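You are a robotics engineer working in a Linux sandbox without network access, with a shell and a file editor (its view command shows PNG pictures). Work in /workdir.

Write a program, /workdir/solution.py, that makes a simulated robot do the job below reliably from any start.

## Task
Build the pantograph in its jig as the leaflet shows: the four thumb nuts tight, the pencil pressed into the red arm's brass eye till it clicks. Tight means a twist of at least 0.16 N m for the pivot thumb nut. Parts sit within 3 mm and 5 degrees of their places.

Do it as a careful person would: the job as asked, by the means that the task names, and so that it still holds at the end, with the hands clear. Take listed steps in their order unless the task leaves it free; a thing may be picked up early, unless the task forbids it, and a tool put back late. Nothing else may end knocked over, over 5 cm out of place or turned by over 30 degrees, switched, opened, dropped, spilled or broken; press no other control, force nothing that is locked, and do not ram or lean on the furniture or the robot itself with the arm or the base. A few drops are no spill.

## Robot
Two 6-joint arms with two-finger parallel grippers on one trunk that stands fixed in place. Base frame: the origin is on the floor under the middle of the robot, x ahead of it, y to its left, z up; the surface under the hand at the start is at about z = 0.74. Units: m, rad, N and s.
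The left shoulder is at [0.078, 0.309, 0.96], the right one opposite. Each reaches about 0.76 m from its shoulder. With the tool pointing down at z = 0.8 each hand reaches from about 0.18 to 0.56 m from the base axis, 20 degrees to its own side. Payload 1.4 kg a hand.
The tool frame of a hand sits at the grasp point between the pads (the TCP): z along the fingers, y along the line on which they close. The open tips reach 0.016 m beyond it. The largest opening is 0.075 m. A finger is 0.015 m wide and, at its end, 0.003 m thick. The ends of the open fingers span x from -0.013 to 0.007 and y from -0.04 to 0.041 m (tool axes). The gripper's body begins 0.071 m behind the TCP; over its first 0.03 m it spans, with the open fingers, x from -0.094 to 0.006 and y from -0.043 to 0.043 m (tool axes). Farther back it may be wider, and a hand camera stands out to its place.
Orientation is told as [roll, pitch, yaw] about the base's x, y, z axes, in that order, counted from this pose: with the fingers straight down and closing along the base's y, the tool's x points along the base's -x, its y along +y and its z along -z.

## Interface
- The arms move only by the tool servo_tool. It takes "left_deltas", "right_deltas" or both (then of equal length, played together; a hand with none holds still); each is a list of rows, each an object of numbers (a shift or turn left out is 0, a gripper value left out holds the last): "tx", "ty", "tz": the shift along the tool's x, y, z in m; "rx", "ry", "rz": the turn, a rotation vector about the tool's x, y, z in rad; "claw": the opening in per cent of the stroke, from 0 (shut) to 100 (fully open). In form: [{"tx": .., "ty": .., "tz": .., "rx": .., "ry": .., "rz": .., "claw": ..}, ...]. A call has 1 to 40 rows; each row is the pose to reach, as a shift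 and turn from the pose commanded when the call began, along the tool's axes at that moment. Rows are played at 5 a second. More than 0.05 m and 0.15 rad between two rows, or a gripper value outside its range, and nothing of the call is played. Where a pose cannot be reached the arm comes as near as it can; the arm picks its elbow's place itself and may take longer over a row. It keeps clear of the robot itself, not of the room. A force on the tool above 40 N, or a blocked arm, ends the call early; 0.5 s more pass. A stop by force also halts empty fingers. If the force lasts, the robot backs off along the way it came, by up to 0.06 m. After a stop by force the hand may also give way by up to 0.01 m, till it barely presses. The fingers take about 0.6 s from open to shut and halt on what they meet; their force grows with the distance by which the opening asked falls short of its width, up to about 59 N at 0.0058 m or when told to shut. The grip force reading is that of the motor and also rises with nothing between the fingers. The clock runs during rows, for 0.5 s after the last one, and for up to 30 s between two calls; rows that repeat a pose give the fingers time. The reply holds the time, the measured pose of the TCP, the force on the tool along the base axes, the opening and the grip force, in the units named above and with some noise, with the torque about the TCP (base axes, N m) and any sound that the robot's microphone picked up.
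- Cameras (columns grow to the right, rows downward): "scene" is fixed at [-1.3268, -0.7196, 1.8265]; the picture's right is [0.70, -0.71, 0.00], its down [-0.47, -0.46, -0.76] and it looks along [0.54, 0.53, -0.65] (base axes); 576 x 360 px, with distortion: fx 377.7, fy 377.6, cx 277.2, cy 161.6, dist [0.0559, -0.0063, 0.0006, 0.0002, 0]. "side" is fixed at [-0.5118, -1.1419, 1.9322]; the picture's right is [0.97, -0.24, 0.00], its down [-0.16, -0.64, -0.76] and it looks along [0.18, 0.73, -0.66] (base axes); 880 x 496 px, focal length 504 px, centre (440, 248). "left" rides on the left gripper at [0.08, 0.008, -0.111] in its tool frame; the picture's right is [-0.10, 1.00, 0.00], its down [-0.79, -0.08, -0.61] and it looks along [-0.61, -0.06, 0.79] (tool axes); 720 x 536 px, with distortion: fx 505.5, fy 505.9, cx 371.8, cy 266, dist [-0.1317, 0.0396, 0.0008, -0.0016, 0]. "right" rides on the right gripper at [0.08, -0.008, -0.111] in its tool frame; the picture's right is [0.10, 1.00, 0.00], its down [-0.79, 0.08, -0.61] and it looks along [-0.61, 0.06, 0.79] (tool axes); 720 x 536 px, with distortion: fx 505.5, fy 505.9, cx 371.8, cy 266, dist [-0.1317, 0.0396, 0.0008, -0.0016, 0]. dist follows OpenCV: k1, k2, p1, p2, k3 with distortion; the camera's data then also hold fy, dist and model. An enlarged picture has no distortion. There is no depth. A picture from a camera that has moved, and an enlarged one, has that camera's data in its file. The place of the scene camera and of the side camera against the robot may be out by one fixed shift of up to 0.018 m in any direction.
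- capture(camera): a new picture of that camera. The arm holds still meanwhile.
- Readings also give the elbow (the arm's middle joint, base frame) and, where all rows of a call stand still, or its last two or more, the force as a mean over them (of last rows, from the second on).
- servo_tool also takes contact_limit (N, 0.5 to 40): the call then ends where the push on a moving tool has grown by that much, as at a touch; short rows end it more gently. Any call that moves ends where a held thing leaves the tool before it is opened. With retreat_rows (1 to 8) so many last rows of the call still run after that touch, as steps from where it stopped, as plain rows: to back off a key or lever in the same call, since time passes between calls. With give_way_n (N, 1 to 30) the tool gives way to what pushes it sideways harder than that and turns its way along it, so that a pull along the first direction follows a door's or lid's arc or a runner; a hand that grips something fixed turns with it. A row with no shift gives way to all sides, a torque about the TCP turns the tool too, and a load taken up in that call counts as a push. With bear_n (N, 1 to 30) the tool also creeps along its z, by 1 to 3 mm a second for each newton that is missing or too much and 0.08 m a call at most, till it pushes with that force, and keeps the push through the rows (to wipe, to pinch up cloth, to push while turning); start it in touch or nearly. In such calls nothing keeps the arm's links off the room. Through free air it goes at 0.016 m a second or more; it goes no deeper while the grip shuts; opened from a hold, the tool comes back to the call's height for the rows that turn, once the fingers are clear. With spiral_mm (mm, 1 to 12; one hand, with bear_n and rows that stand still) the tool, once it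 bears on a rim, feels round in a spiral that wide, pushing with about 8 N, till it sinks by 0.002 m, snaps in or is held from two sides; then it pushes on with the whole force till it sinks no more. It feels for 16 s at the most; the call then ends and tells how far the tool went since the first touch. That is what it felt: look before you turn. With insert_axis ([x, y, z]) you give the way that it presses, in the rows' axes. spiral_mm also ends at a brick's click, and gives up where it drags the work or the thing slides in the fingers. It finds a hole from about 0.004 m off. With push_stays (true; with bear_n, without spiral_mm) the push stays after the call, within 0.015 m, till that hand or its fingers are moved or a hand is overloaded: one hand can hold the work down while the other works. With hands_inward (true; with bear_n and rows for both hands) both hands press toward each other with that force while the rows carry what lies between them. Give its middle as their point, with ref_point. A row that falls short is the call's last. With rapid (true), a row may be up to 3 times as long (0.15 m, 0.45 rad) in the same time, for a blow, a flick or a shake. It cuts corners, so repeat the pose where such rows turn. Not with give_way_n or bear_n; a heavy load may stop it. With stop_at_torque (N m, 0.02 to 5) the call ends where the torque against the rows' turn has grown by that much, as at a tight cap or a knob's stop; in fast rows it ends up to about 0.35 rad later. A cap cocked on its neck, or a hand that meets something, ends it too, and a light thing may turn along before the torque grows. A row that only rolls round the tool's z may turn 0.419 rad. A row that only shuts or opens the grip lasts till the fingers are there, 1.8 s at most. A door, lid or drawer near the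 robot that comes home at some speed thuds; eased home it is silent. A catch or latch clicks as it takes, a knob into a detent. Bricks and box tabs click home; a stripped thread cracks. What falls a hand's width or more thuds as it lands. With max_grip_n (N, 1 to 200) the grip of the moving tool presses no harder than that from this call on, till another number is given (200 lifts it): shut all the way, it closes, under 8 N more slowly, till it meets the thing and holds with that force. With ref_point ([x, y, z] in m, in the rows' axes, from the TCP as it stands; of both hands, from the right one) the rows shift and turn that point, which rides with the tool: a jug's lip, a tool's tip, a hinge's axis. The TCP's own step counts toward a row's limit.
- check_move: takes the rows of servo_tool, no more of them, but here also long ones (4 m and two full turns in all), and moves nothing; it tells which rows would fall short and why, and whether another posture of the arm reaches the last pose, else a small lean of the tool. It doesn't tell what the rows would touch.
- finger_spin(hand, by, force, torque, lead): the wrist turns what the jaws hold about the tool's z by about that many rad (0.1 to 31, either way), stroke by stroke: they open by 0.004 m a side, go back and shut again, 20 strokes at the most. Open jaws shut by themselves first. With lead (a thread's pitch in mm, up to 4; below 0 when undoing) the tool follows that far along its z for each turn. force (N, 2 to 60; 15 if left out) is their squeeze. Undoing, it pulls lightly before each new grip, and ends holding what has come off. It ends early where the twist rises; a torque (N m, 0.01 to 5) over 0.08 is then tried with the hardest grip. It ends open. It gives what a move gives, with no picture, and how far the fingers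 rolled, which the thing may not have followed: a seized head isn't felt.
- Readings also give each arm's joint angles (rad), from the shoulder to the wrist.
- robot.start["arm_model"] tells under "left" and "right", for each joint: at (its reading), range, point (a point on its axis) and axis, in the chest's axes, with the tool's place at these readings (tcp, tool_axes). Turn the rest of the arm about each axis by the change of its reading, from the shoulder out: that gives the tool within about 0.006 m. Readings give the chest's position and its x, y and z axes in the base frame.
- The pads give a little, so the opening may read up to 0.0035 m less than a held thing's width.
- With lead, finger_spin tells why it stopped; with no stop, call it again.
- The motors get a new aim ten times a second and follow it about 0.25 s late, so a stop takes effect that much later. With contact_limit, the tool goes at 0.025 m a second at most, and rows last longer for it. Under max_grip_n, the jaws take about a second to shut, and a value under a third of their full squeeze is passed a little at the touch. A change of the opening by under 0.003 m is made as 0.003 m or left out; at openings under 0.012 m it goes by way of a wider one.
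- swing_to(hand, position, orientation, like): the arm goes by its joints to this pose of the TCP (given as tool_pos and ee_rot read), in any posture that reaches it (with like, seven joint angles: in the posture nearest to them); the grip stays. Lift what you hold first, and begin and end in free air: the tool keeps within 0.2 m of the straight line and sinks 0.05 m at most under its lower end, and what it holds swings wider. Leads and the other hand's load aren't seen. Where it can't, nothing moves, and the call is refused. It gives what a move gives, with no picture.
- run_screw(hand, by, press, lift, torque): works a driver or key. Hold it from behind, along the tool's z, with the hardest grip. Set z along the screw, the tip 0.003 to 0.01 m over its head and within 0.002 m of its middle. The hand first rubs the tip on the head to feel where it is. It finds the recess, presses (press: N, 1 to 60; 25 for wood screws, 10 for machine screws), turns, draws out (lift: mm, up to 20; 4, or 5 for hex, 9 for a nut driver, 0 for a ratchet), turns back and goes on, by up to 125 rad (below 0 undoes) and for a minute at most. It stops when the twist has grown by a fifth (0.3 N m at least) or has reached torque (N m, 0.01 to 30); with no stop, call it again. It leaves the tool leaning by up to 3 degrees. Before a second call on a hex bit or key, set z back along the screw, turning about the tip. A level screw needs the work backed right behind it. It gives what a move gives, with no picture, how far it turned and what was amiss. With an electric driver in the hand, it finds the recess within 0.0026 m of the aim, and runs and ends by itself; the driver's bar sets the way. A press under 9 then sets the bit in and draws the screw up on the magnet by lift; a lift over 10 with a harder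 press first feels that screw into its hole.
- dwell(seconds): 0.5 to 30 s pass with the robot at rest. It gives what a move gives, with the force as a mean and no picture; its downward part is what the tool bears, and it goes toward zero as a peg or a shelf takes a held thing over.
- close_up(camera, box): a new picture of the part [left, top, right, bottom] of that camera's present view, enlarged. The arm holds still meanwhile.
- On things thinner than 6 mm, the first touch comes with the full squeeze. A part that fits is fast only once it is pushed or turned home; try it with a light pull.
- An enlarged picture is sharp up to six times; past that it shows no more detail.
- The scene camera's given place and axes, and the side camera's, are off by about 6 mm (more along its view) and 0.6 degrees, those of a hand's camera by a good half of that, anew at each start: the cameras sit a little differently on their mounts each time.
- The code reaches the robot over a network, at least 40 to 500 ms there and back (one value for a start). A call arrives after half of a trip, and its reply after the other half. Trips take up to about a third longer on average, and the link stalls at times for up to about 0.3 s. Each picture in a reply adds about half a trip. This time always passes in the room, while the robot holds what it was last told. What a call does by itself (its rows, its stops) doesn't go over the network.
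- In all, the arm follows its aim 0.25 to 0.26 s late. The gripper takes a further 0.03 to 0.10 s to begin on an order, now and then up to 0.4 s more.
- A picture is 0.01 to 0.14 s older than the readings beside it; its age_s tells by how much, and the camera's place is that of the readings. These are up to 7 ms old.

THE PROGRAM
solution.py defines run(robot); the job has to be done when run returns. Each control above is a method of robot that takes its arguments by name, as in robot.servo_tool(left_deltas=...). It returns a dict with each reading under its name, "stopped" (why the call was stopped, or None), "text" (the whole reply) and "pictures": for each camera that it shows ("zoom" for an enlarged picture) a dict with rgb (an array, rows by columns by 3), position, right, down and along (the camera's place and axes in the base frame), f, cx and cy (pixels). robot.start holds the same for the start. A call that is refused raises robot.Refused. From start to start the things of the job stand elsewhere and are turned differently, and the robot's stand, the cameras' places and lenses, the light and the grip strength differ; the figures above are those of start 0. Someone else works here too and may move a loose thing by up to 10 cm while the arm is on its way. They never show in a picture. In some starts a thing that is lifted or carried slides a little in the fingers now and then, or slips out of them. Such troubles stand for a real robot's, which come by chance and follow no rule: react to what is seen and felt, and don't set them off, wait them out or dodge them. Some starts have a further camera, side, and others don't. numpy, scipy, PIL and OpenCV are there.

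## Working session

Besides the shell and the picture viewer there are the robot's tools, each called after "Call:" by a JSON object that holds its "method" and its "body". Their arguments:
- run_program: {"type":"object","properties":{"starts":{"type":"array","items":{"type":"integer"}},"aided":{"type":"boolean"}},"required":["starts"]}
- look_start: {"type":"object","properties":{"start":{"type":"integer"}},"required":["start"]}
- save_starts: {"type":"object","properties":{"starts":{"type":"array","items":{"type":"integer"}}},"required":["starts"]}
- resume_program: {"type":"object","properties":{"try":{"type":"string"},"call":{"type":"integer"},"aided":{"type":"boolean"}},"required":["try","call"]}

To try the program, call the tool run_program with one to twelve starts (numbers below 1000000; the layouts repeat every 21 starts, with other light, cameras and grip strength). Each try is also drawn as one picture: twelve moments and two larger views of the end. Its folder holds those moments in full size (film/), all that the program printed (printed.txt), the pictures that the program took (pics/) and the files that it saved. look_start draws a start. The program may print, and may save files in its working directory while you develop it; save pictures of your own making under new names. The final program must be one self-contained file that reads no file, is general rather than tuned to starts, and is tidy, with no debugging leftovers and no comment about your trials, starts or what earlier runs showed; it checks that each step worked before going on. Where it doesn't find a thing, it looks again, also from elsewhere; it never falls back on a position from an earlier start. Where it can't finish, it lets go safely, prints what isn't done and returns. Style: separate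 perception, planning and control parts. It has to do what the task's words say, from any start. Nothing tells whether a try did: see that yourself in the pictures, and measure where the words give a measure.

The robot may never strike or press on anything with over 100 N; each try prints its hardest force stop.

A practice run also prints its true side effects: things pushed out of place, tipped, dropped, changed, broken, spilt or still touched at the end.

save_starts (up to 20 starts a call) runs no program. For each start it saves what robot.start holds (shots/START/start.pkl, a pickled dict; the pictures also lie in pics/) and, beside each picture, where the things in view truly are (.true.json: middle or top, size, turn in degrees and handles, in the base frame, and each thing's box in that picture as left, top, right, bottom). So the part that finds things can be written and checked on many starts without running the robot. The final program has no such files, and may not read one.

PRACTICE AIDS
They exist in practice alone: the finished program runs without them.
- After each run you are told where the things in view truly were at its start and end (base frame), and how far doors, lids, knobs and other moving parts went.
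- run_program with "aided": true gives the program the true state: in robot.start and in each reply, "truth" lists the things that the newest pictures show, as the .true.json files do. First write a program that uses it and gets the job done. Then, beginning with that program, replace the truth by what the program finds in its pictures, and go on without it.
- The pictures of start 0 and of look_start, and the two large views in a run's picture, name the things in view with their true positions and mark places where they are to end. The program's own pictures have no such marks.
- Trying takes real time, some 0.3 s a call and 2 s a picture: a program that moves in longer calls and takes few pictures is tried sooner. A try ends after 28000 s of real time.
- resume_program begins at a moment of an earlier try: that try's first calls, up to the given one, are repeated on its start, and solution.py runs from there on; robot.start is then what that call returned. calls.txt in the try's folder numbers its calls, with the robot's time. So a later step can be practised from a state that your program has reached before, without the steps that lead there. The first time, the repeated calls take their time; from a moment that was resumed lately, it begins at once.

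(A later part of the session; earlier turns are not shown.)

```bash
cd /workdir; cat src/64_planner.py src/70_arm.py
```

```text
# ----------------------------------------------------------------------------
# Planning: which hand takes a part, how, and by which way
# ----------------------------------------------------------------------------

Move = namedtuple("Move", "cost strain arm grasp goal final")
Strokes = namedtuple("Strokes", "cost arm lean first last")
Press = namedtuple("Press", "cost arm tool")
HOVER = 0.045
CRUISE = TABLE + 0.095
FINGER_ROOM = 0.012
NUT_OPENING = NUT_WIDTH + 0.02
PRESS_DEPTH = 0.001
AWKWARD = 9


def posture_cost(arm, tools):
    """How awkward tool poses are for an arm: more where it has had trouble, and infinite out of its reach."""
    q = arm.calibration.motors(tools)
    room = joint_room(q)
    lean = np.arccos(np.clip(-tools[:, 2, 2], -1, 1))
    cost = 0.8 * lean ** 2 + 0.15 * q[:, 5] ** 2 + 2 * np.clip(1 - room / 0.12, 0, 1) + np.clip(1.2 - q[:, 2], 0, 1) ** 2 * 2
    cost[room <= 0] = np.inf
    for T in arm.troubles:
        alike = np.einsum("nab,ab->n", tools[:, :3, :3], T[:3, :3]) > 1 + 2 * np.cos(0.3)
        cost += 2 * (alike & (np.linalg.norm(tools[:, :3, 3] - T[:3, 3], axis=1) < 0.06))
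    rearmost = (tools[:, 0, :3] @ HAND_OUTLINE.T).min(1) + tools[:, 0, 3] - arm.chain.shoulder[0]
    for k in np.flatnonzero((room > 0) & (rearmost < 0.18)):
        gap = arm.chain.body_room(q[k])
        cost[k] += np.interp(gap, (0.012, 0.035), (3, 0)) if gap > 0.012 else np.inf
    return cost


def hand_costs(arm, terrain, tools, opening):
    costs = posture_cost(arm, tools)
    reached = np.isfinite(costs)
    if reached.any():
        costs[reached] += terrain.crowding(tools[reached], opening)
    return costs


def holding_costs(arm, terrain, kind, poses):
    """The cost of each grasp on a part at each pose, at its best symmetry, and that symmetry."""
    grasps, symmetries = grasps_of(kind), symmetries_of(kind)
    tools = np.array(poses)[:, None, None] @ symmetries @ np.array([grasp.tool for grasp in grasps])[:, None]
    costs = np.full(tools.shape[:3], np.inf)
    fit = (abs(tools[..., 2, 1]) < 0.2) & (tools[..., 2, 2] < -0.3)
    raised = tools[fit].copy()
    raised[:, 2, 3] += HOVER
    costs[fit] = posture_cost(arm, tools[fit]) + 0.3 * posture_cost(arm, raised)
    widths = np.array([grasp.width for grasp in grasps])[:, None]
    for width in np.unique(widths):
        chosen = np.isfinite(costs) & (widths == width)
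        if chosen.any():
            costs[chosen] += terrain.crowding(tools[chosen], width + FINGER_ROOM)
    return costs.min(2), costs.argmin(2)


def relay_poses(scene, terrain, kind, attitude=None):
    """Places on the jig, or on the arms that lie in it, where a part can be put down to be taken anew."""
    shape, poses = SHAPES[kind], []
    if kind in BARS:
        turns, spots = [rz(np.pi + a) for a in np.radians([-40, -20, 0, 12, 24, 36])], (0.07, 0.107, 0.14)
        spots = itertools.product(spots, np.arange(-0.12, 0.121, 0.015))
    else:
        if attitude is None and kind in POSTS + ("pencil",):
            attitude = ry(np.pi / 2)
        turns = [np.eye(3)] if attitude is None else [rz(a) @ attitude for a in np.arange(12) * np.pi / 6]
        spots = itertools.product((0.025, 0.107, 0.19), (-0.15, -0.075, 0, 0.075, 0.15))
    for (x, y), R in itertools.product(spots, turns):
        T = scene.jig @ pose(np.array([x, y, 0]) - R @ shape.middle * (1, 1, 0), R)
        points = apply(T, shape.skin)
        points[:, 2] -= points[:, 2].min()
        rise = -terrain.over(points * (1, 1, 0))
        floor = rise[:, 3].max()
        bearing = points[rise[:, 0] > floor - 0.0015]
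        if kind in BARS:
            along = (bearing - apply(T, shape.middle)) @ T[:3, 0]
            steady = len(along) and min(along.max(), -along.min()) > 0.035 and floor < TABLE + SHOULDER + ARM_THICKNESS + 0.002
        else:
            sockets = np.linalg.norm(points[:, None, :2] - apply(scene.jig, list(SEAT.values()))[:, :2], axis=2)
            steady = len(bearing) == len(points) and sockets.min() > 0.025 and floor < scene.jig[2, 3] + 0.002
        if steady:
            poses.append(shifted(T, Z * (floor - apply(T, shape.corners)[:, 2].min())))
    return poses


def plan_move(scene, arms, thing, goal):
    """The first move of the cheapest way to bring a thing to its goal, with up to two relays, or None."""
    terrain, kind = Terrain(scene, thing), thing.kind.removesuffix(" in stand")
    grasps, symmetries = grasps_of(kind), symmetries_of(kind)
    base = np.array([2 + grasp.cost for grasp in grasps])
    for relays in (False, True):
        poses = [terrain.rested(thing.shape, thing.pose), goal] + (relay_poses(scene, terrain, kind) if relays else [])
        costs, turns = map(np.array, zip(*(holding_costs(arm, terrain, kind, poses) for arm in arms)))
        left = np.where(np.arange(len(poses)) == 1, 0, np.inf)
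        for _ in range(2):
            onward = (costs + left[:, None]).min(1)
            left = np.minimum(left, (costs + onward[:, None] + base + 1).min((0, 2)))
            left[0] = np.inf
        total = costs[:, :1] + costs + left[:, None] + base
        a, p, g = np.unravel_index(total.argmin(), total.shape)
        if total[a, p, g] < (np.inf if relays else 8):
            first, second = symmetries[turns[a, 0, g]], symmetries[turns[a, p, g]]
            grasp = grasps[g]._replace(tool=first @ grasps[g].tool, point=apply(first, grasps[g].point))
            return Move(total[a, p, g], costs[a, 0, g], arms[a], grasp, poses[p] @ second @ inv(first), p == 1)
        if np.isinf(costs[:, 0]).all():
            break
    return None


def plan_set_down(scene, arm):
    """Where the held thing is best put down just as it is held, or None."""
    terrain = Terrain(scene, arm.held)
    poses = relay_poses(scene, terrain, arm.held.kind, arm.load[:3, :3])
    costs = hand_costs(arm, terrain, np.array(poses) @ inv(arm.hold), arm.grasp.width + FINGER_ROOM) if poses else [np.inf]
    return poses[np.argmin(costs)] if np.isfinite(min(costs)) else None


def plan_pinch(scene, arms, thing):
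    """A rough pinch of any part of a thing that is hard to grasp, to bring it onto the jig, or None."""
    terrain, options = Terrain(scene, thing), []
    start = terrain.rested(thing.shape, thing.pose)
    for arm, yaw, lean, spin in itertools.product(arms, np.linspace(-0.9, 0.9, 13), np.radians([20, 35, *range(44, 72, 3)]),
                                                  (0, -0.4, 0.4, -0.75, 0.75)):
        R = tool_turn(heading(thing.middle - arm.chain.shoulder) + yaw, lean) @ rz(spin)
        points = apply(start, thing.shape.fine_skin) @ R
        tips = np.unique(np.round(points * (1, 0, 1) / 0.002), axis=0) * 0.002 + (0, points[:, 1].mean(), -0.011)
        tools = np.tile(pose(R=R), (len(tips), 1, 1))
        tools[:, :3, 3] = tips @ R.T
        reached = joint_room(arm.calibration.motors(tools)) > 0
        if not reached.any():
            continue
        tips, tools = tips[reached], tools[reached]
        tips[:, 1], widths, leeway = pinches(points, tips)
        tools[:, :3, 3] = tips @ R.T
        widths = np.ceil(widths / 0.004) * 0.004
        for width in np.unique(widths[(leeway > 0) & (widths < STROKE - FINGER_ROOM)]):
            chosen = (leeway > 0) & (widths == width)
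            costs = hand_costs(arm, terrain, tools[chosen], width + FINGER_ROOM) + 6 / leeway[chosen] + 3 * abs(spin) + 20 * width
            tool = inv(start) @ tools[chosen][costs.argmin()]
            grasp = Grasp(tool, apply(tool, Z * 0.011), width, False, 0, True)
            options.append(Move(AWKWARD + costs.min(), costs.min(), arm, grasp, None, False))
    return min((option for option in options if np.isfinite(option.cost)), key=lambda option: option.cost, default=None)


def can_hold(arm, terrain, T):
    """Whether the hand has room and reach to hold its load at T, give or take a little."""
    return np.isfinite(hand_costs(arm, terrain, (shifted(T, Z * 0.003) @ inv(arm.hold))[None], arm.opening)[0])


def plan_press(scene, arms, point):
    """How the shut fingertips are best set on a point, or None."""
    terrain, options = Terrain(scene), []
    for arm in arms:
        tools = np.array([pad_tool(point + Z * 0.004, lean, heading(point - arm.chain.shoulder) + yaw, PRESS_DEPTH)
                          for yaw in np.linspace(-1.2, 1.2, 9) for lean in LEANS[3:13]])
        costs = hand_costs(arm, terrain, tools, 0) + arm.parked
        options.append(Press(costs.min(), arm, shifted(tools[costs.argmin()], -Z * 0.004)))
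    return min((option for option in options if np.isfinite(option.cost)), key=lambda option: option.cost, default=None)


def plan_strokes(scene, arms, nut, middle):
    """The arm, the lean and the yaws between which a nut on its stud is best turned, or None."""
    terrain, yaws, options = Terrain(scene, nut), np.arange(2.6, -2.6, -0.05), []
    for arm, lean in itertools.product(arms, LEANS[LEANS > -0.2]):
        tools = np.array([pad_tool(middle, lean, yaw, WHEEL_DEPTH) for yaw in yaws])
        costs = hand_costs(arm, terrain, tools, NUT_OPENING)
        for count in (4, 6, 8, 10, 13, 16, 20, 25, 30, 36, 44, 52, 60):
            windows = np.lib.stride_tricks.sliding_window_view(costs, count + 1)
            totals = 0.5 * (windows.max(1) + windows.mean(1)) + 90 / count
            best = totals.argmin()
            options.append(Strokes(totals[best], arm, lean, yaws[best], yaws[best + count]))
    best = min(options, key=lambda option: option.cost)
    return best if np.isfinite(best.cost) else None


def transit(arm, terrain, goal, opening):
    """A route to the goal's joint angles on which the hand and its load pass over everything."""
    points = np.vstack(hand_points(opening) + ((apply(arm.hold, arm.held.shape.skin),) if arm.held else ()))
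    speed = arm.chain.jacobian((arm.q + goal) / 2) @ (goal - arm.q)
    count = int(max(norm(speed[:3]) / 0.03, norm(speed[3:]) / 0.1, abs(goal - arm.q).max() / 0.12)) + 1
    route = np.linspace(arm.q, goal, count + 1)
    tools = np.array([arm.calibration.tool(q, 0) for q in route])
    room = np.array([terrain.over(apply(T, points))[:, -1].min() for T in tools])
    if count > 1:
        lowest = np.array([apply(T, points)[:, 2].min() for T in tools])
        under_way = np.linalg.norm(tools[:, None, :2, 3] - tools[[0, -1], :2, 3], axis=2).min(1) > 0.05
        lift = np.clip(np.maximum(0.025 - room, (CRUISE - lowest) * under_way), 0, 0.3)
        lift = np.max(lift[:, None] - 0.015 * abs(np.arange(count + 1) - np.arange(count + 1)[:, None]), 0)
        route = [q if rise <= 0 else np.clip(arm.calibration.motors(shifted(T, Z * rise)), *JOINT_RANGE.T)
                 for q, T, rise in zip(route, tools, lift)]
    return list(route) + [goal]


def view_pose(arm, terrain, point, distance, yaws=None, steepness=0.0):
    """Joint angles from which the hand's camera looks down on a point, or None.

    It stays farther off where it has to, or where its line of sight would fall less steeply than wanted.
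    """
    mount = arm.calibration.mount
    sight = unit(mount[:3, :3] @ (0, -0.2, 1))
    yaws = heading(point - arm.chain.shoulder) + np.linspace(-1.2, 1.2, 9) if yaws is None else yaws
    turns = [tool_turn(yaw, lean) for yaw in yaws for lean in np.linspace(-0.3, 1, 14)]
    steps = (0, 0.04, 0.08, 0.12, 0.16, 0.2)
    tools = np.array([pose(point - R @ (mount[:3, 3] + sight * (distance + farther)), R) for farther in steps for R in turns])
    fall = -tools[:, 2, :3] @ sight
    costs = 40 * np.repeat(steps, len(turns)) - 1.5 * fall + 40 * np.maximum(steepness - fall, 0)
    if terrain:
        costs += hand_costs(arm, terrain, tools, STROKE)
    else:
        costs += np.where(tools[:, 2, 3] > TABLE + 0.16, posture_cost(arm, tools), np.inf)
    return arm.calibration.motors(tools[costs.argmin()]) if np.isfinite(costs.min()) else None

# ----------------------------------------------------------------------------
# Control: one arm. Its joints are springs with friction, so each is aimed past its goal.
# ----------------------------------------------------------------------------

STIFFNESS = np.array([80, 75, 80, 10, 10, 10.0])
LAG = np.array([6.5, 8, 9, 12, 12.5, 12]) / 1000
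LAG_BY_LOAD = np.array([0, 1.7, 1.2, 4, 4, 0]) / 1000
SAG_BY_LOAD = np.array([0, -0.3, -0.5, 2, 0, 0]) / 1000
SCATTER = np.array([1.8, 3.5, 5, 3, 2.2, 2.2]) / 1000
SHOULDER_JOINT = np.eye(6)[1]
HOME = np.array([-0.6, 0.0, 1.55, 1.35, np.pi / 2, 0])
SUBSETS = np.array(list(itertools.product((False, True), repeat=6)))


class Trouble(Exception):
    """A step did not go as planned."""


class Stop(Trouble):
    """The robot ended a move early."""


def servo_row(step, opening):
    row = dict(zip(("tx", "ty", "tz", "rx", "ry", "rz"), map(float, to_twist(step))))
    return row if opening is None else dict(row, claw=float(np.clip(100 * opening / STROKE, 0, 100)))


def fewest_joints(J, miss):
    """A step of the joints against a miss. Each joint that moves adds its scatter, so few are used."""
    options = []
    for subset in SUBSETS[1:]:
        step, used = np.zeros(6), J[:, subset]
        step[subset] = np.linalg.solve(used.T @ used + np.eye(subset.sum()) / 0.05 ** 2, used.T @ miss)
        options.append((norm(miss - J @ step) ** 2 + norm(used * SCATTER[subset]) ** 2 + 0.01 * subset.sum(), step))
    return min(options, key=lambda option: option[0])[1]


class Arm:
    def __init__(self, robot, name):
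        start = robot.start
        self.robot, self.name = robot, name
        first, second = start["arm_model"][name]["point"][:2]
        self.chain = Chain(-1 if name == "left" else 1, np.add(start["chest position"], [*first[:2], second[2]]))
        self.q, self.slack, self.clicked = np.delete(start[name + "_joint angles"], 2), np.zeros(6), False
        self.read(start)
        self.aim = self.q.copy()
        mount = inv(self.chain.tool(self.q)) @ reported_pose(start["pictures"][name])
        self.calibration = Calibration(self.chain, mount)
        self.held = self.hold = self.grasp = self.taken_at = self.last_picture = None
        self.home, self.parked, self.in_step, self.troubles = HOME, False, True, []

    @property
    def pose(self):
        return self.calibration.tool(self.q, self.slack)

    @property
    def load(self):
        """The pose of the held thing."""
        return self.pose @ self.hold

    @property
    def empty(self):
        return self.opening < 0.002

    def spans(self, width):
        """Whether the shut fingers have something of this width between them."""
        return abs(self.opening + 0.001 - width) < 0.003

    def read(self, reply, route=()):
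        """Takes in a reply's readings. route is the way that the joints were meant to come."""
        q = np.delete(reply[self.name + "_joint angles"], 2)
        T = self.chain.tool(q)
        R = Rotation.from_euler("xyz", reply[self.name + "_ee_rot"]).as_matrix() @ DOWN
        miss = np.r_[reply[self.name + "_tool_pos"] - T[:3, 3], rotvec(R @ T[:3, :3].T)]
        weight = np.r_[5, 5, 5, 1, 1, 1]
        J = self.chain.jacobian(q) * weight[:, None]
        self.arrive(q + np.linalg.solve(J.T @ J + np.eye(6), J.T @ (miss * weight)), route)
        self.opening = reply[self.name + "_opening"]
        self.push = reply[self.name + "_contact_force"][2]
        self.clicked |= any(word in str(reply.get("heard")) for word in ("click", "snap"))

    def arrive(self, q, route=()):
        slack = np.clip(self.slack - (q - self.q) / PLAY, -1, 1)
        for point in route:
            slack = np.where(abs(q - point) > 0.012, np.sign(point - q), slack)
        self.q, self.slack = q, slack

    def picture(self, box=None):
        if box is None:
            data = self.robot.capture(camera=self.name)["pictures"][self.name]
        else:
            data = self.robot.close_up(camera=self.name, box=[int(side) for side in box])["pictures"]["zoom"]
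        self.arrive(self.chain.joints(reported_pose(data) @ inv(self.calibration.mount)))
        self.last_picture = data
        return data

    def play(self, aims, opening=None, route=(), **options):
        """Plays joint aims as rows, with further rows where a step is too long. There is one opening, or one for each aim."""
        steps, last, pace = [], self.aim, 2 if options.get("rapid") else 1
        for aim, width in zip(np.clip(aims, *HARD_RANGE.T), np.broadcast_to(opening, len(aims))):
            speeds = [self.chain.jacobian(q) @ (aim - last) for q in (last, (last + aim) / 2, aim)]
            count = int(max(max(norm(v[:3]) / 0.046, norm(v[3:]) / 0.14) for v in speeds) / pace) + 1
            steps += [(q, width) for q in np.linspace(last, aim, count + 1)[1:]]
            last = aim
        while steps:
            batch, steps, origin = steps[:40], steps[40:], inv(self.chain.tool(self.aim))
            rows = [servo_row(origin @ self.chain.tool(aim), width) for aim, width in batch]
            reply = self.robot.servo_tool(**{self.name + "_deltas": rows}, **options)
            self.aim = batch[-1][0]
            self.read(reply, route)
            if reply["stopped"] or "out of reach" in reply["text"]:
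                self.synchronise()
                raise Stop(f"the {self.name} arm was stopped: {reply['stopped'] or 'out of reach'}")

    def synchronise(self):
        """Rows count from the commanded pose, which stops and shortfalls change: this sets it outright."""
        self.aim = np.clip(self.q + self.lead(self.q, 0), *HARD_RANGE.T)
        T = self.chain.tool(self.aim)
        orientation = Rotation.from_matrix(T[:3, :3] @ DOWN).as_euler("xyz")
        self.in_step = False
        with contextlib.suppress(self.robot.Refused):
            self.read(self.robot.swing_to(hand=self.name, position=T[:3, 3].tolist(), orientation=orientation.tolist(),
                                          like=np.insert(self.aim, 2, 0).tolist()))
            self.in_step = True

    def lead(self, q, direction):
        """How far past its goal each joint has to be aimed; direction runs from -1 to 1."""
        load = self.chain.weight(q)
        return SAG_BY_LOAD * load + direction * (LAG + LAG_BY_LOAD * abs(load))

    def run(self, route, opening=None, forces=None, point=(0, 0, 0), fingers_first=False, **options):
        """Takes the joints along a route. forces, one for each step, are to act at a point of the tool.

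        Where the fingers open first, the arm stops pushing before they do.
        """
        trail, aims, pause = self.q, [], []
        for k, q in enumerate(route):
            trail = q - np.clip(q - trail, -0.004, 0.004)
            direction = (q - trail) / 0.004
            aims.append(q + self.lead(q, direction) + self.calibration.x[Calibration.SLACK] * direction)
            if forces is not None:
                aims[-1] = aims[-1] + self.chain.jacobian(q, point)[:3].T @ forces[k] / STIFFNESS
        aims += aims[-1:]
        if fingers_first:
            pause = [self.q + self.lead(self.q, 0)] * (2 if opening > self.opening else 0)
            aims = (pause[:1] or [self.aim]) + aims
        self.play(pause + aims, [None] * len(pause) + [opening] * len(aims), route[:-1], **options)

    def lowering(self, drop, point):
        """A route on which the shoulder alone lowers a point of the tool."""
        turn = -drop / self.chain.jacobian(self.q, point)[2, 1]
        return [self.q + SHOULDER_JOINT * turn * k for k in ((0.3, 0.65, 1, 1) if drop else (0,))]

    def work(self, stages, point, drop=0.0):
        """Lowers the held thing by drop, then takes it through stages.

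        A stage is the thing's pose (None to stay), the force at its point by then, and a number of rows.
        """
        point = apply(self.hold, point)
        route = self.lowering(drop, point)
        forces = [0 * Z] * len(route)
        start = self.calibration.tool(route[-1], self.slack) @ self.hold
        for T, force, count in stages:
            shares = np.linspace(0, 1, count + 1)[1:]
            route += [route[-1] if T is None else self.calibration.motors(between(start, T, k) @ inv(self.hold))
                      for k in shares]
            forces += [forces[-1] + (force - forces[-1]) * k for k in shares]
            start = start if T is None else T
        self.run(route, forces=forces, point=point)

    def line(self, T, step=0.02):
        """The joints' route for a straight move of the tool."""
        start, miss = self.pose, self.miss(T)
        count = int(max(norm(miss[:3]), 0.3 * norm(miss[3:])) / step) + 1
        return [self.calibration.motors(between(start, T, k)) for k in np.linspace(0, 1, count + 1)[1:]]

    def move(self, T, step=0.02, **options):
        self.run(self.line(T, step), **options)

    def miss(self, T, point=(0, 0, 0)):
        """The shift of a point of the tool and the turn that are left to reach T, in the base's axes."""
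        now = self.pose
        return np.r_[apply(T, point) - apply(now, point), rotvec(T[:3, :3] @ now[:3, :3].T)]

    def settle(self, T, within, point=(0, 0, 0), landing=False, tries=8):
        """Nudges the joints till the tool is within the given shifts and turns of T.

        When landing, it is enough that the shoulder alone can bring it there.
        """
        for attempt in range(tries + 1):
            miss, J = self.miss(T, point), self.chain.jacobian(self.q, point)
            if landing:
                arc = J[:, 1] / J[2, 1]
                miss, J = miss - arc * miss[2], J - np.outer(arc, J[2])
            miss, J = miss / within, J / within[:, None]
            if norm(miss) < 1 + 0.1 * attempt or attempt == tries:
                return norm(miss)
            step = fewest_joints(J, miss)
            direction = np.sign(step) * (abs(step) > 0.0005)
            step += self.calibration.x[Calibration.SLACK] * (self.slack + direction) * abs(direction)
            aim = self.q + step + self.lead(self.q, direction)
            self.play([aim + direction * np.clip((self.aim + 0.7 * step - aim) * direction, 0, 0.015)])

    def poise(self, T, point, within, height=0.005):
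        """Brings the held thing, or else the tool, over T so that the shoulder alone can lower it there. Tells how far."""
        tool, point = (T @ inv(self.hold), apply(self.hold, point)) if self.held else (T, point)
        q = self.calibration.motors(tool)
        self.move(self.calibration.tool(q + SHOULDER_JOINT * height / self.chain.jacobian(q, point)[2, 1], 0), 0.008)
        self.settle(tool, within, point, landing=True)
        return -self.miss(tool, point)[2]

    def grip(self, opening, force=200):
        self.run([], opening, fingers_first=True, max_grip_n=force)
```

```bash
cd /workdir; cat src/80_worker.py src/85_skills.py
```

```text
# ----------------------------------------------------------------------------
# Control: looking around, going about, and taking things
# ----------------------------------------------------------------------------

STOCK = {"pivot post": 3, "tracer post": 1, "anchor block": 1, "anchor arm": 1, "link arm": 2, "pencil arm": 1,
         "thumb nut": 4, "pencil in stand": 1, "post holder": 1}
LOOKOUTS = {"right": ((0.02, -0.34), (0.27, -0.36), (0.29, -0.1), (-0.03, -0.1)),
            "left": ((0.29, 0.03), (0.1, 0.34), (-0.03, 0.05))}
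SMALL_KINDS = tuple(kind for kind in STOCK if kind not in BARS)
GRASP_WITHIN = np.array([0.0015, 0.0015, 0.0015, 0.03, 0.03, 0.03])


def kinds_like(kind):
    """The kinds that are looked for together with one."""
    return BARS if kind in BARS else SMALL_KINDS + ("pencil",) * (kind == "pencil")


def zoom_box(picture, point, scale):
    """The part of a whole picture that shows a point's surroundings at a given number of pixels per metre."""
    size = np.array([picture.width, picture.height])
    half = size / 2 * np.clip(picture.scale(point) / scale, 0.2, 1)
    centre = np.clip(picture.project(point), half, size - half)
    return np.r_[centre - half, centre + half]


class Worker:
    def __init__(self, robot):
        self.arms = [Arm(robot, "right"), Arm(robot, "left")]
        self.scene = Scene()

    def look(self, arm):
        picture = self.scene.view(arm, arm.picture())
        self.scene.locate_hand(arm, picture)
        return picture

    def look_closely(self, arm, picture, point, scale):
        if scale < 1.3 * picture.scale(point):
            return picture
        return self.scene.view(arm, arm.picture(zoom_box(picture, point, scale)))

    def travel(self, arm, goal, opening=None):
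        """Takes a hand to the goal's joint angles, with the other one out of the way."""
        for other in self.arms:
            if other is not arm and not other.parked:
                self.park(other)
        self.fly(arm, goal, opening)

    def fly(self, arm, goal, opening=None):
        if arm.parked or not arm.in_step:
            arm.synchronise()
        arm.parked = False
        route = [goal] if self.scene.jig is None or arm.calibration.last_fix is None else transit(
            arm, Terrain(self.scene, arm.held), goal, max(arm.opening, opening or 0))
        arm.run(route, opening)

    def park(self, arm):
        self.fly(arm, arm.home)
        arm.parked = True

    def go_and_look(self, arm, point, distance=0.33, yaws=None, opening=STROKE, steepness=0.0):
        terrain = Terrain(self.scene, arm.held) if arm.calibration.last_fix else None
        goal = view_pose(arm, terrain, point, distance, yaws, steepness)
        if goal is None:
            return None
        self.travel(arm, goal, None if arm.held else opening)
        return self.look(arm)

    def calibrate(self, arm):
        """Finds the jig with an arm's camera, and the fingers in front of it."""
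        side = -arm.chain.side
        spots = [(0.48, y * side, TABLE) for y in (0.08, 0.25, -0.06)] + [(0.36, 0.1 * side, TABLE), (0.6, 0.1 * side, TABLE)]
        if self.scene.jig is not None:
            spots.insert(0, apply(self.scene.jig, (RISE, 0.05 * side, 0)))
        for spot in spots:
            self.go_and_look(arm, np.array(spot), 0.38)
            if arm.calibration.last_fix:
                break
        else:
            raise Trouble(f"the {arm.name} camera does not find the jig")
        for turn in (0.5, -0.4, 0):
            pictures = []
            for opening, swing in ((STROKE, turn), (0, -turn)):
                spot = apply(self.scene.jig, (0.05, 0.09 * side, 0))
                self.go_and_look(arm, spot, 0.27, [heading(spot - arm.chain.shoulder) + swing], opening)
                pictures.append((arm.last_picture, arm.opening))
            if locate_fingers(arm, pictures):
                return
        raise Trouble(f"the {arm.name} camera does not find the fingers")

    def survey(self, arms, kinds, enough):
        """Looks over the table, from other sides and with the fingers otherwise, till enough is found."""
        for round_, (turn, opening) in enumerate(((0, STROKE), (0.5, 0), (-0.5, STROKE))):
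            for arm, (x, y) in ((arm, spot) for arm in arms for spot in LOOKOUTS[arm.name]):
                if round_ and enough():
                    return
                point = apply(self.scene.jig, (x, y, -JIG_THICKNESS))
                yaws = heading(point - arm.chain.shoulder) + turn + np.linspace(-0.3, 0.3, 3)
                picture = self.go_and_look(arm, point, yaws=yaws, opening=opening)
                if picture is not None:
                    self.scene.search(arm, picture, kinds)

    def prepare(self):
        for arm in self.arms:
            raised = shifted(arm.pose, Z * (1.04 - arm.pose[2, 3]))
            arm.run([np.clip(arm.calibration.motors(raised), *JOINT_RANGE.T), arm.home])
            arm.parked = True
        for arm in self.arms[::-1]:
            self.calibrate(arm)
        self.survey(self.arms, STOCK, lambda: all(len(self.scene.loose(kind)) >= count for kind, count in STOCK.items()))

    def inspect(self, arm, thing, tool=None):
        """Searches a thing's neighbourhood from close by, from the side on which it is to be taken. Tells what it saw."""
        yaws = None if tool is None else heading(tool[:3, 1]) - np.pi / 2 + np.linspace(-0.3, 0.3, 5)
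        distance = 0.3 if thing.kind in BARS else 0.21
        picture = (self.go_and_look(arm, thing.middle, distance, yaws, steepness=0.68)
                   or self.go_and_look(arm, thing.middle, distance, steepness=0.68))
        score, thing.score, seen = thing.score, 0, []
        if picture is not None:
            picture = self.look_closely(arm, picture, thing.middle, 500 / distance)
            seen = self.scene.search(arm, picture, kinds_like(thing.kind))
        if thing not in seen:
            thing.score = score
            self.scene.doubt(thing)
        return seen

    def seek(self, kinds, point, enough):
        """Searches round a point from several sides, till enough is found."""
        arm = self.nearest_arm(point)
        for turn, distance in ((0, 0.33), (0.6, 0.28), (-0.6, 0.28)):
            if not enough():
                yaws = heading(point - arm.chain.shoulder) + turn + np.linspace(-0.2, 0.2, 3)
                picture = self.go_and_look(arm, point, distance, yaws)
                if picture is not None:
                    self.scene.search(arm, picture, kinds)

    def nearest_arm(self, point):
        return min(self.arms, key=lambda arm: norm(point - arm.chain.shoulder) + 0.05 * arm.parked)

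    def examine(self, arm, thing):
        """Measures a loose thing between the open fingers."""
        picture = self.look(arm)
        if thing.kind not in BARS:
            picture = self.look_closely(arm, picture, thing.middle, 4300)
        fit = self.scene.measure(picture, self.scene.materials(arm, picture), thing)
        if fit and fit.support < 0.5:
            self.scene.doubt(thing)
            raise Trouble(f"the {thing.kind} is not where it was")
        if fit:
            thing.pose = fit.pose

    def take_hold(self, thing, move):
        arm, grasp = move.arm, move.grasp
        opening, pad = grasp.width + FINGER_ROOM, apply(inv(grasp.tool), grasp.point)
        self.travel(arm, arm.calibration.motors(shifted(thing.pose @ grasp.tool, Z * HOVER)), opening)
        arm.move(shifted(thing.pose @ grasp.tool, Z * 0.022), 0.012)
        self.examine(arm, thing)
        target = thing.pose @ grasp.tool
        arm.settle(shifted(target, Z * 0.02), GRASP_WITHIN * (1.5, 1.5, 4, 1.5, 1.5, 1.5), pad)
        arm.run(arm.lowering(arm.poise(target, pad, GRASP_WITHIN, 0.006), pad))
        arm.grip(0)
        if arm.empty or not (grasp.rough or arm.spans(grasp.width)):
            raise Trouble(f"the fingers closed to {arm.opening:.4f} m on the {thing.kind}")
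        slip = to_twist(inv(arm.pose @ pose(pad)) @ target @ pose(pad)) * (1, 0, 1, 0, 1, 0)
        arm.held, arm.grasp, arm.hold = thing, grasp, pose(pad) @ from_twist(slip) @ pose(-pad) @ inv(grasp.tool)
        arm.taken_at = thing.pose

    def pick(self, thing, move):
        self.take_hold(thing, move)
        tool = thing.pose @ move.grasp.tool
        if thing.kind == "pencil in stand":
            self.scene.things.append(Thing("pencil stand", thing.pose))
            thing.kind = "pencil"
            move.arm.move(shifted(tool, Z * 0.06), 0.005)
        else:
            move.arm.move(shifted(tool, Z * HOVER), 0.012)

    def press(self, point, force=8):
        """Presses a point of the work down with the shut fingertips."""
        plan = plan_press(self.scene, self.arms, point)
        if plan is None:
            raise Trouble("no hand can press the work down")
        arm, tip = plan.arm, apply(inv(plan.tool), point)
        self.travel(arm, arm.calibration.motors(shifted(plan.tool, Z * HOVER)), 0)
        self.look(arm)
        route = arm.lowering(arm.poise(plan.tool, tip, GRASP_WITHIN, 0.01), tip)
        arm.run(route + route[-1:] * 4, forces=np.outer([0] * len(route) + [0.3, 0.7, 1, 1], -Z * force), point=tip)
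        arm.move(shifted(arm.pose, Z * HOVER), 0.012)
        return arm

    def check_hold(self, arm):
        """Measures the hand against the jig, and the held thing against the hand."""
        if arm.empty:
            raise Trouble(f"the {arm.held.kind} slipped out of the fingers")
        picture = self.look(arm)
        if arm.grasp.rough:
            return
        data = arm.last_picture
        if arm.held.kind not in BARS:
            data = arm.picture(zoom_box(picture, apply(arm.held.pose, arm.held.shape.middle), 6000))
        fit = locate_held(arm, data)
        if fit.support > 0.5:
            arm.hold = fit.pose

    def carry(self, arm, goal):
        """Brings the held thing over a goal, and measures how it is held."""
        self.travel(arm, arm.calibration.motors(shifted(goal, Z * 0.04) @ inv(arm.hold)))
        self.check_hold(arm)

    def let_go(self, arm):
        arm.held.pose, arm.held = arm.load, None
        arm.grip(arm.grasp.width + FINGER_ROOM)
        arm.move(shifted(arm.pose, Z * HOVER), 0.012)

    def lay_down(self, arm, goal):
        arm.work([(shifted(goal, Z * 0.008), 0 * Z, 4), (shifted(goal, -Z * 0.002), 0 * Z, 4)], arm.held.shape.middle)
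# ----------------------------------------------------------------------------
# Control: fitting the parts
# ----------------------------------------------------------------------------

ASIDE = np.array([(0, 0), (0, 0), (2, 0), (-2, 0), (0, 1.3), (0, -1.3), (0, 0), (3.5, 0), (-3.5, 0),
                  (1.5, 1.3), (-1.5, -1.3), (1.5, -1.3), (-1.5, 1.3), (0, 0)]) / 1000
THREAD_LENGTH = 0.006
THREAD_PITCH = 0.001
MOST_TURNS = 10
TURNING_GRIP = 40
TIGHT = 0.22
HARDEST_PUSH = 31


def aside(arm):
    """Shifts to try round an aim; widest along the camera's line of sight, where it measures worst."""
    ahead = unit((arm.pose @ arm.calibration.mount)[:3, 2] * (1, 1, 0))
    return ASIDE @ [ahead, np.cross(Z, ahead)]


class Fitter(Worker):
    def plug(self, arm, seat):
        """Dips one corner of a square peg into its socket, pushes it into the socket's corner, and rights it."""
        block, terrain = arm.held.shape.pieces[0], Terrain(self.scene, arm.held)
        inward = np.sign(apply(inv(seat), arm.chain.shoulder)[:2])
        for corner in 2 * ((1, 1), (-1, -1), (1, -1), (-1, 1)):
            low = block.centre + block.half * (*inward * corner, -1)
            toward = unit(seat[:3, :3] @ (*inward * corner, 0))
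            depth = self.scene.jig[2, 3] - apply(seat, low)[2]
            tilted = turned(seat, np.cross(Z, toward) * 0.0012 / block.half[0], apply(seat, low))
            over = shifted(tilted, Z * (depth - 0.0013) - toward * 0.0033)
            if not (can_hold(arm, terrain, seat) and can_hold(arm, terrain, over)):
                continue
            arm.move(shifted(over, Z * 0.016) @ inv(arm.hold))
            self.check_hold(arm)
            drop = arm.poise(over, low, np.array([0.8, 0.8, 1, 30, 30, 10]) / 1000)
            arm.work([(None, -Z * 1.5, 2), (shifted(over, toward * 0.003), toward * 3.5 - Z * 1.5, 3), (None, toward * 3.5 - Z * 2, 2),
                      (shifted(seat, Z * (depth - 0.006)), toward * 2 - Z * 3, 7), (seat, -Z * 5, 3)], low, drop + 0.001)
            if arm.load[2, 3] < seat[2, 3] + 0.002:
                return
            arm.move(shifted(arm.pose, Z * 0.022), 0.004)
        raise Trouble(f"the {arm.held.kind} does not go into its socket")

    def thread(self, arm, goal, studs):
        """Lowers the holes of an arm, or of a nut, over their studs."""
        is_nut = arm.held.kind == "thumb nut"
        tips = apply(self.scene.jig, [SEAT[stud] + Z * (SEATED + STUD_TOP) for stud in studs[-2:]])
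        over = shifted(goal, Z * (tips[0, 2] - goal[2, 3]))
        holes = apply(inv(over), tips)
        within = np.array([0.5, 0.5, 1, 15, 15, 50 if is_nut else 6]) / 1000
        for shift in aside(arm) * (1 if is_nut else 0.7):
            arm.move(shifted(over, Z * 0.012) @ inv(arm.hold))
            self.check_hold(arm)
            drop = arm.poise(shifted(over, shift), holes.mean(0), within)
            arm.work([(None, -Z * 3, 3)] * is_nut, holes.mean(0), drop + 0.003)
            if not is_nut:
                arm.move(shifted(over, shift - Z * 0.011) @ inv(arm.hold), 0.003)
            if (apply(arm.load, holes) - tips)[:, 2].max() < (-0.004 if is_nut else -0.006):
                break
            arm.move(shifted(arm.pose, Z * 0.022), 0.004)
        else:
            raise Trouble(f"the {arm.held.kind} does not go over its studs")
        if not is_nut:
            arm.work([(goal, 0 * Z, 5), (goal, -Z * 2, 2)], holes.mean(0))

    def tighten(self, nut, place):
        """Turns a nut down its thread, stroke by stroke, till its twist stops three strokes in a row."""
        middle = apply(place, Z * WHEEL)
        plan = plan_strokes(self.scene, self.arms, nut, middle)
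        if plan is None:
            raise Trouble("no hand can turn the nut")
        arm, pad = plan.arm, pad_point(plan.lean, WHEEL_DEPTH)
        yaws = np.linspace(plan.first, plan.last, int((plan.first - plan.last) / 0.2) + 2)

        def tools(rise):
            return [pad_tool(middle + Z * rise, plan.lean, yaw, WHEEL_DEPTH) for yaw in yaws]

        def route(rise):
            return [arm.calibration.motors(tool) for tool in tools(rise)]

        self.travel(arm, route(HOVER)[-1], NUT_OPENING)
        for part in np.array_split(route(0.025)[::-1], 2):
            arm.run(part)
            self.look(arm)
        height, way_in, stops = nut.pose[2, 3] - place[2, 3], [], 0
        for turns in np.arange(0, MOST_TURNS, (plan.first - plan.last) / (2 * np.pi)):
            rise = max(height - turns * THREAD_PITCH, 0.0015)
            arm.run(way_in + [route(rise + k)[0] for k in (0.004, 0.002, 0)], NUT_OPENING, fingers_first=True, rapid=True)
            self.straddle(arm, tools(rise)[0], pad)
            stroke = route(rise)
            stops = stops + 1 if self.twist(arm, stroke[1:], pad) else 0
            if arm.opening < NUT_WIDTH / 2:
                self.scene.doubt(nut)
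            if not arm.spans(NUT_WIDTH):
                raise Trouble(f"the fingers closed to {arm.opening:.4f} m on the nut")
            if stops == 3:
                arm.grip(NUT_OPENING)
                arm.move(shifted(arm.pose, Z * HOVER), 0.012)
                return arm
            way_in = route(rise + 0.004)[np.linalg.norm(stroke - arm.q, axis=1).argmin():0:-1]
        raise Trouble("the nut does not come tight")

    @staticmethod
    def straddle(arm, tool, pad):
        """Settles the open fingers beside a nut, and comes anew from above if one of them has caught on it."""
        within = GRASP_WITHIN * (1.7, 1.7, 1.5, 2, 2, 4)
        for _ in range(3):
            if arm.miss(tool, pad)[2] > -0.008 and arm.settle(tool, within, pad, tries=4) < 2.5:
                return
            arm.move(shifted(arm.pose, Z * 0.015), 0.005)
            arm.run(arm.lowering(arm.poise(tool, pad, within, 0.015), pad))
        raise Trouble("the fingers do not get round the nut")

    @staticmethod
    def twist(arm, stroke, pad):
        """Grips and turns, pressing lightly. Tells whether the twist of a tight nut ended the stroke."""
        try:
            arm.run(stroke, 0, [-2 * Z] * len(stroke), pad, fingers_first=True, rapid=True,
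                    max_grip_n=TURNING_GRIP, stop_at_torque=TIGHT)
        except Stop as stop:
            if "torque" not in str(stop):
                raise
            return True
        return False

    def enter_eye(self, arm, goal):
        """Puts the pencil's tip through the red arm's eye, and lowers it onto its collar."""
        eye = shifted(goal, Z * COLLAR)
        for shift in aside(arm):
            arm.move(shifted(eye, Z * 0.012) @ inv(arm.hold))
            self.check_hold(arm)
            drop = arm.poise(shifted(eye, 1.5 * shift), 0 * Z, np.array([0.8, 0.8, 1, 20, 20, 80]) / 1000)
            arm.work([(None, -Z, 2)], 0 * Z, drop + 0.006)
            if arm.load[2, 3] < eye[2, 3] - 0.005:
                arm.move(shifted(goal, Z * 0.003) @ inv(arm.hold), 0.004)
                if arm.load[2, 3] < goal[2, 3] + 0.012:
                    return
            arm.move(shifted(eye, Z * 0.012) @ inv(arm.hold), 0.004)
        raise Trouble("the pencil does not go into the eye")

    def press_home(self, arm, goal):
        """Presses the pencil ever harder till it clicks, and lets go of it. Tells whether it clicked."""
        arm.clicked = False
        for force in range(8, 52, 4):
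            arm.work([(goal, -Z * (force - 4), 1), (goal, -Z * force, 3)], 0 * Z)
            if arm.clicked or arm.push > HARDEST_PUSH:
                break
        arm.work([(None, -Z * 2, 1)], 0 * Z)
        self.let_go(arm)
        return arm.clicked
```

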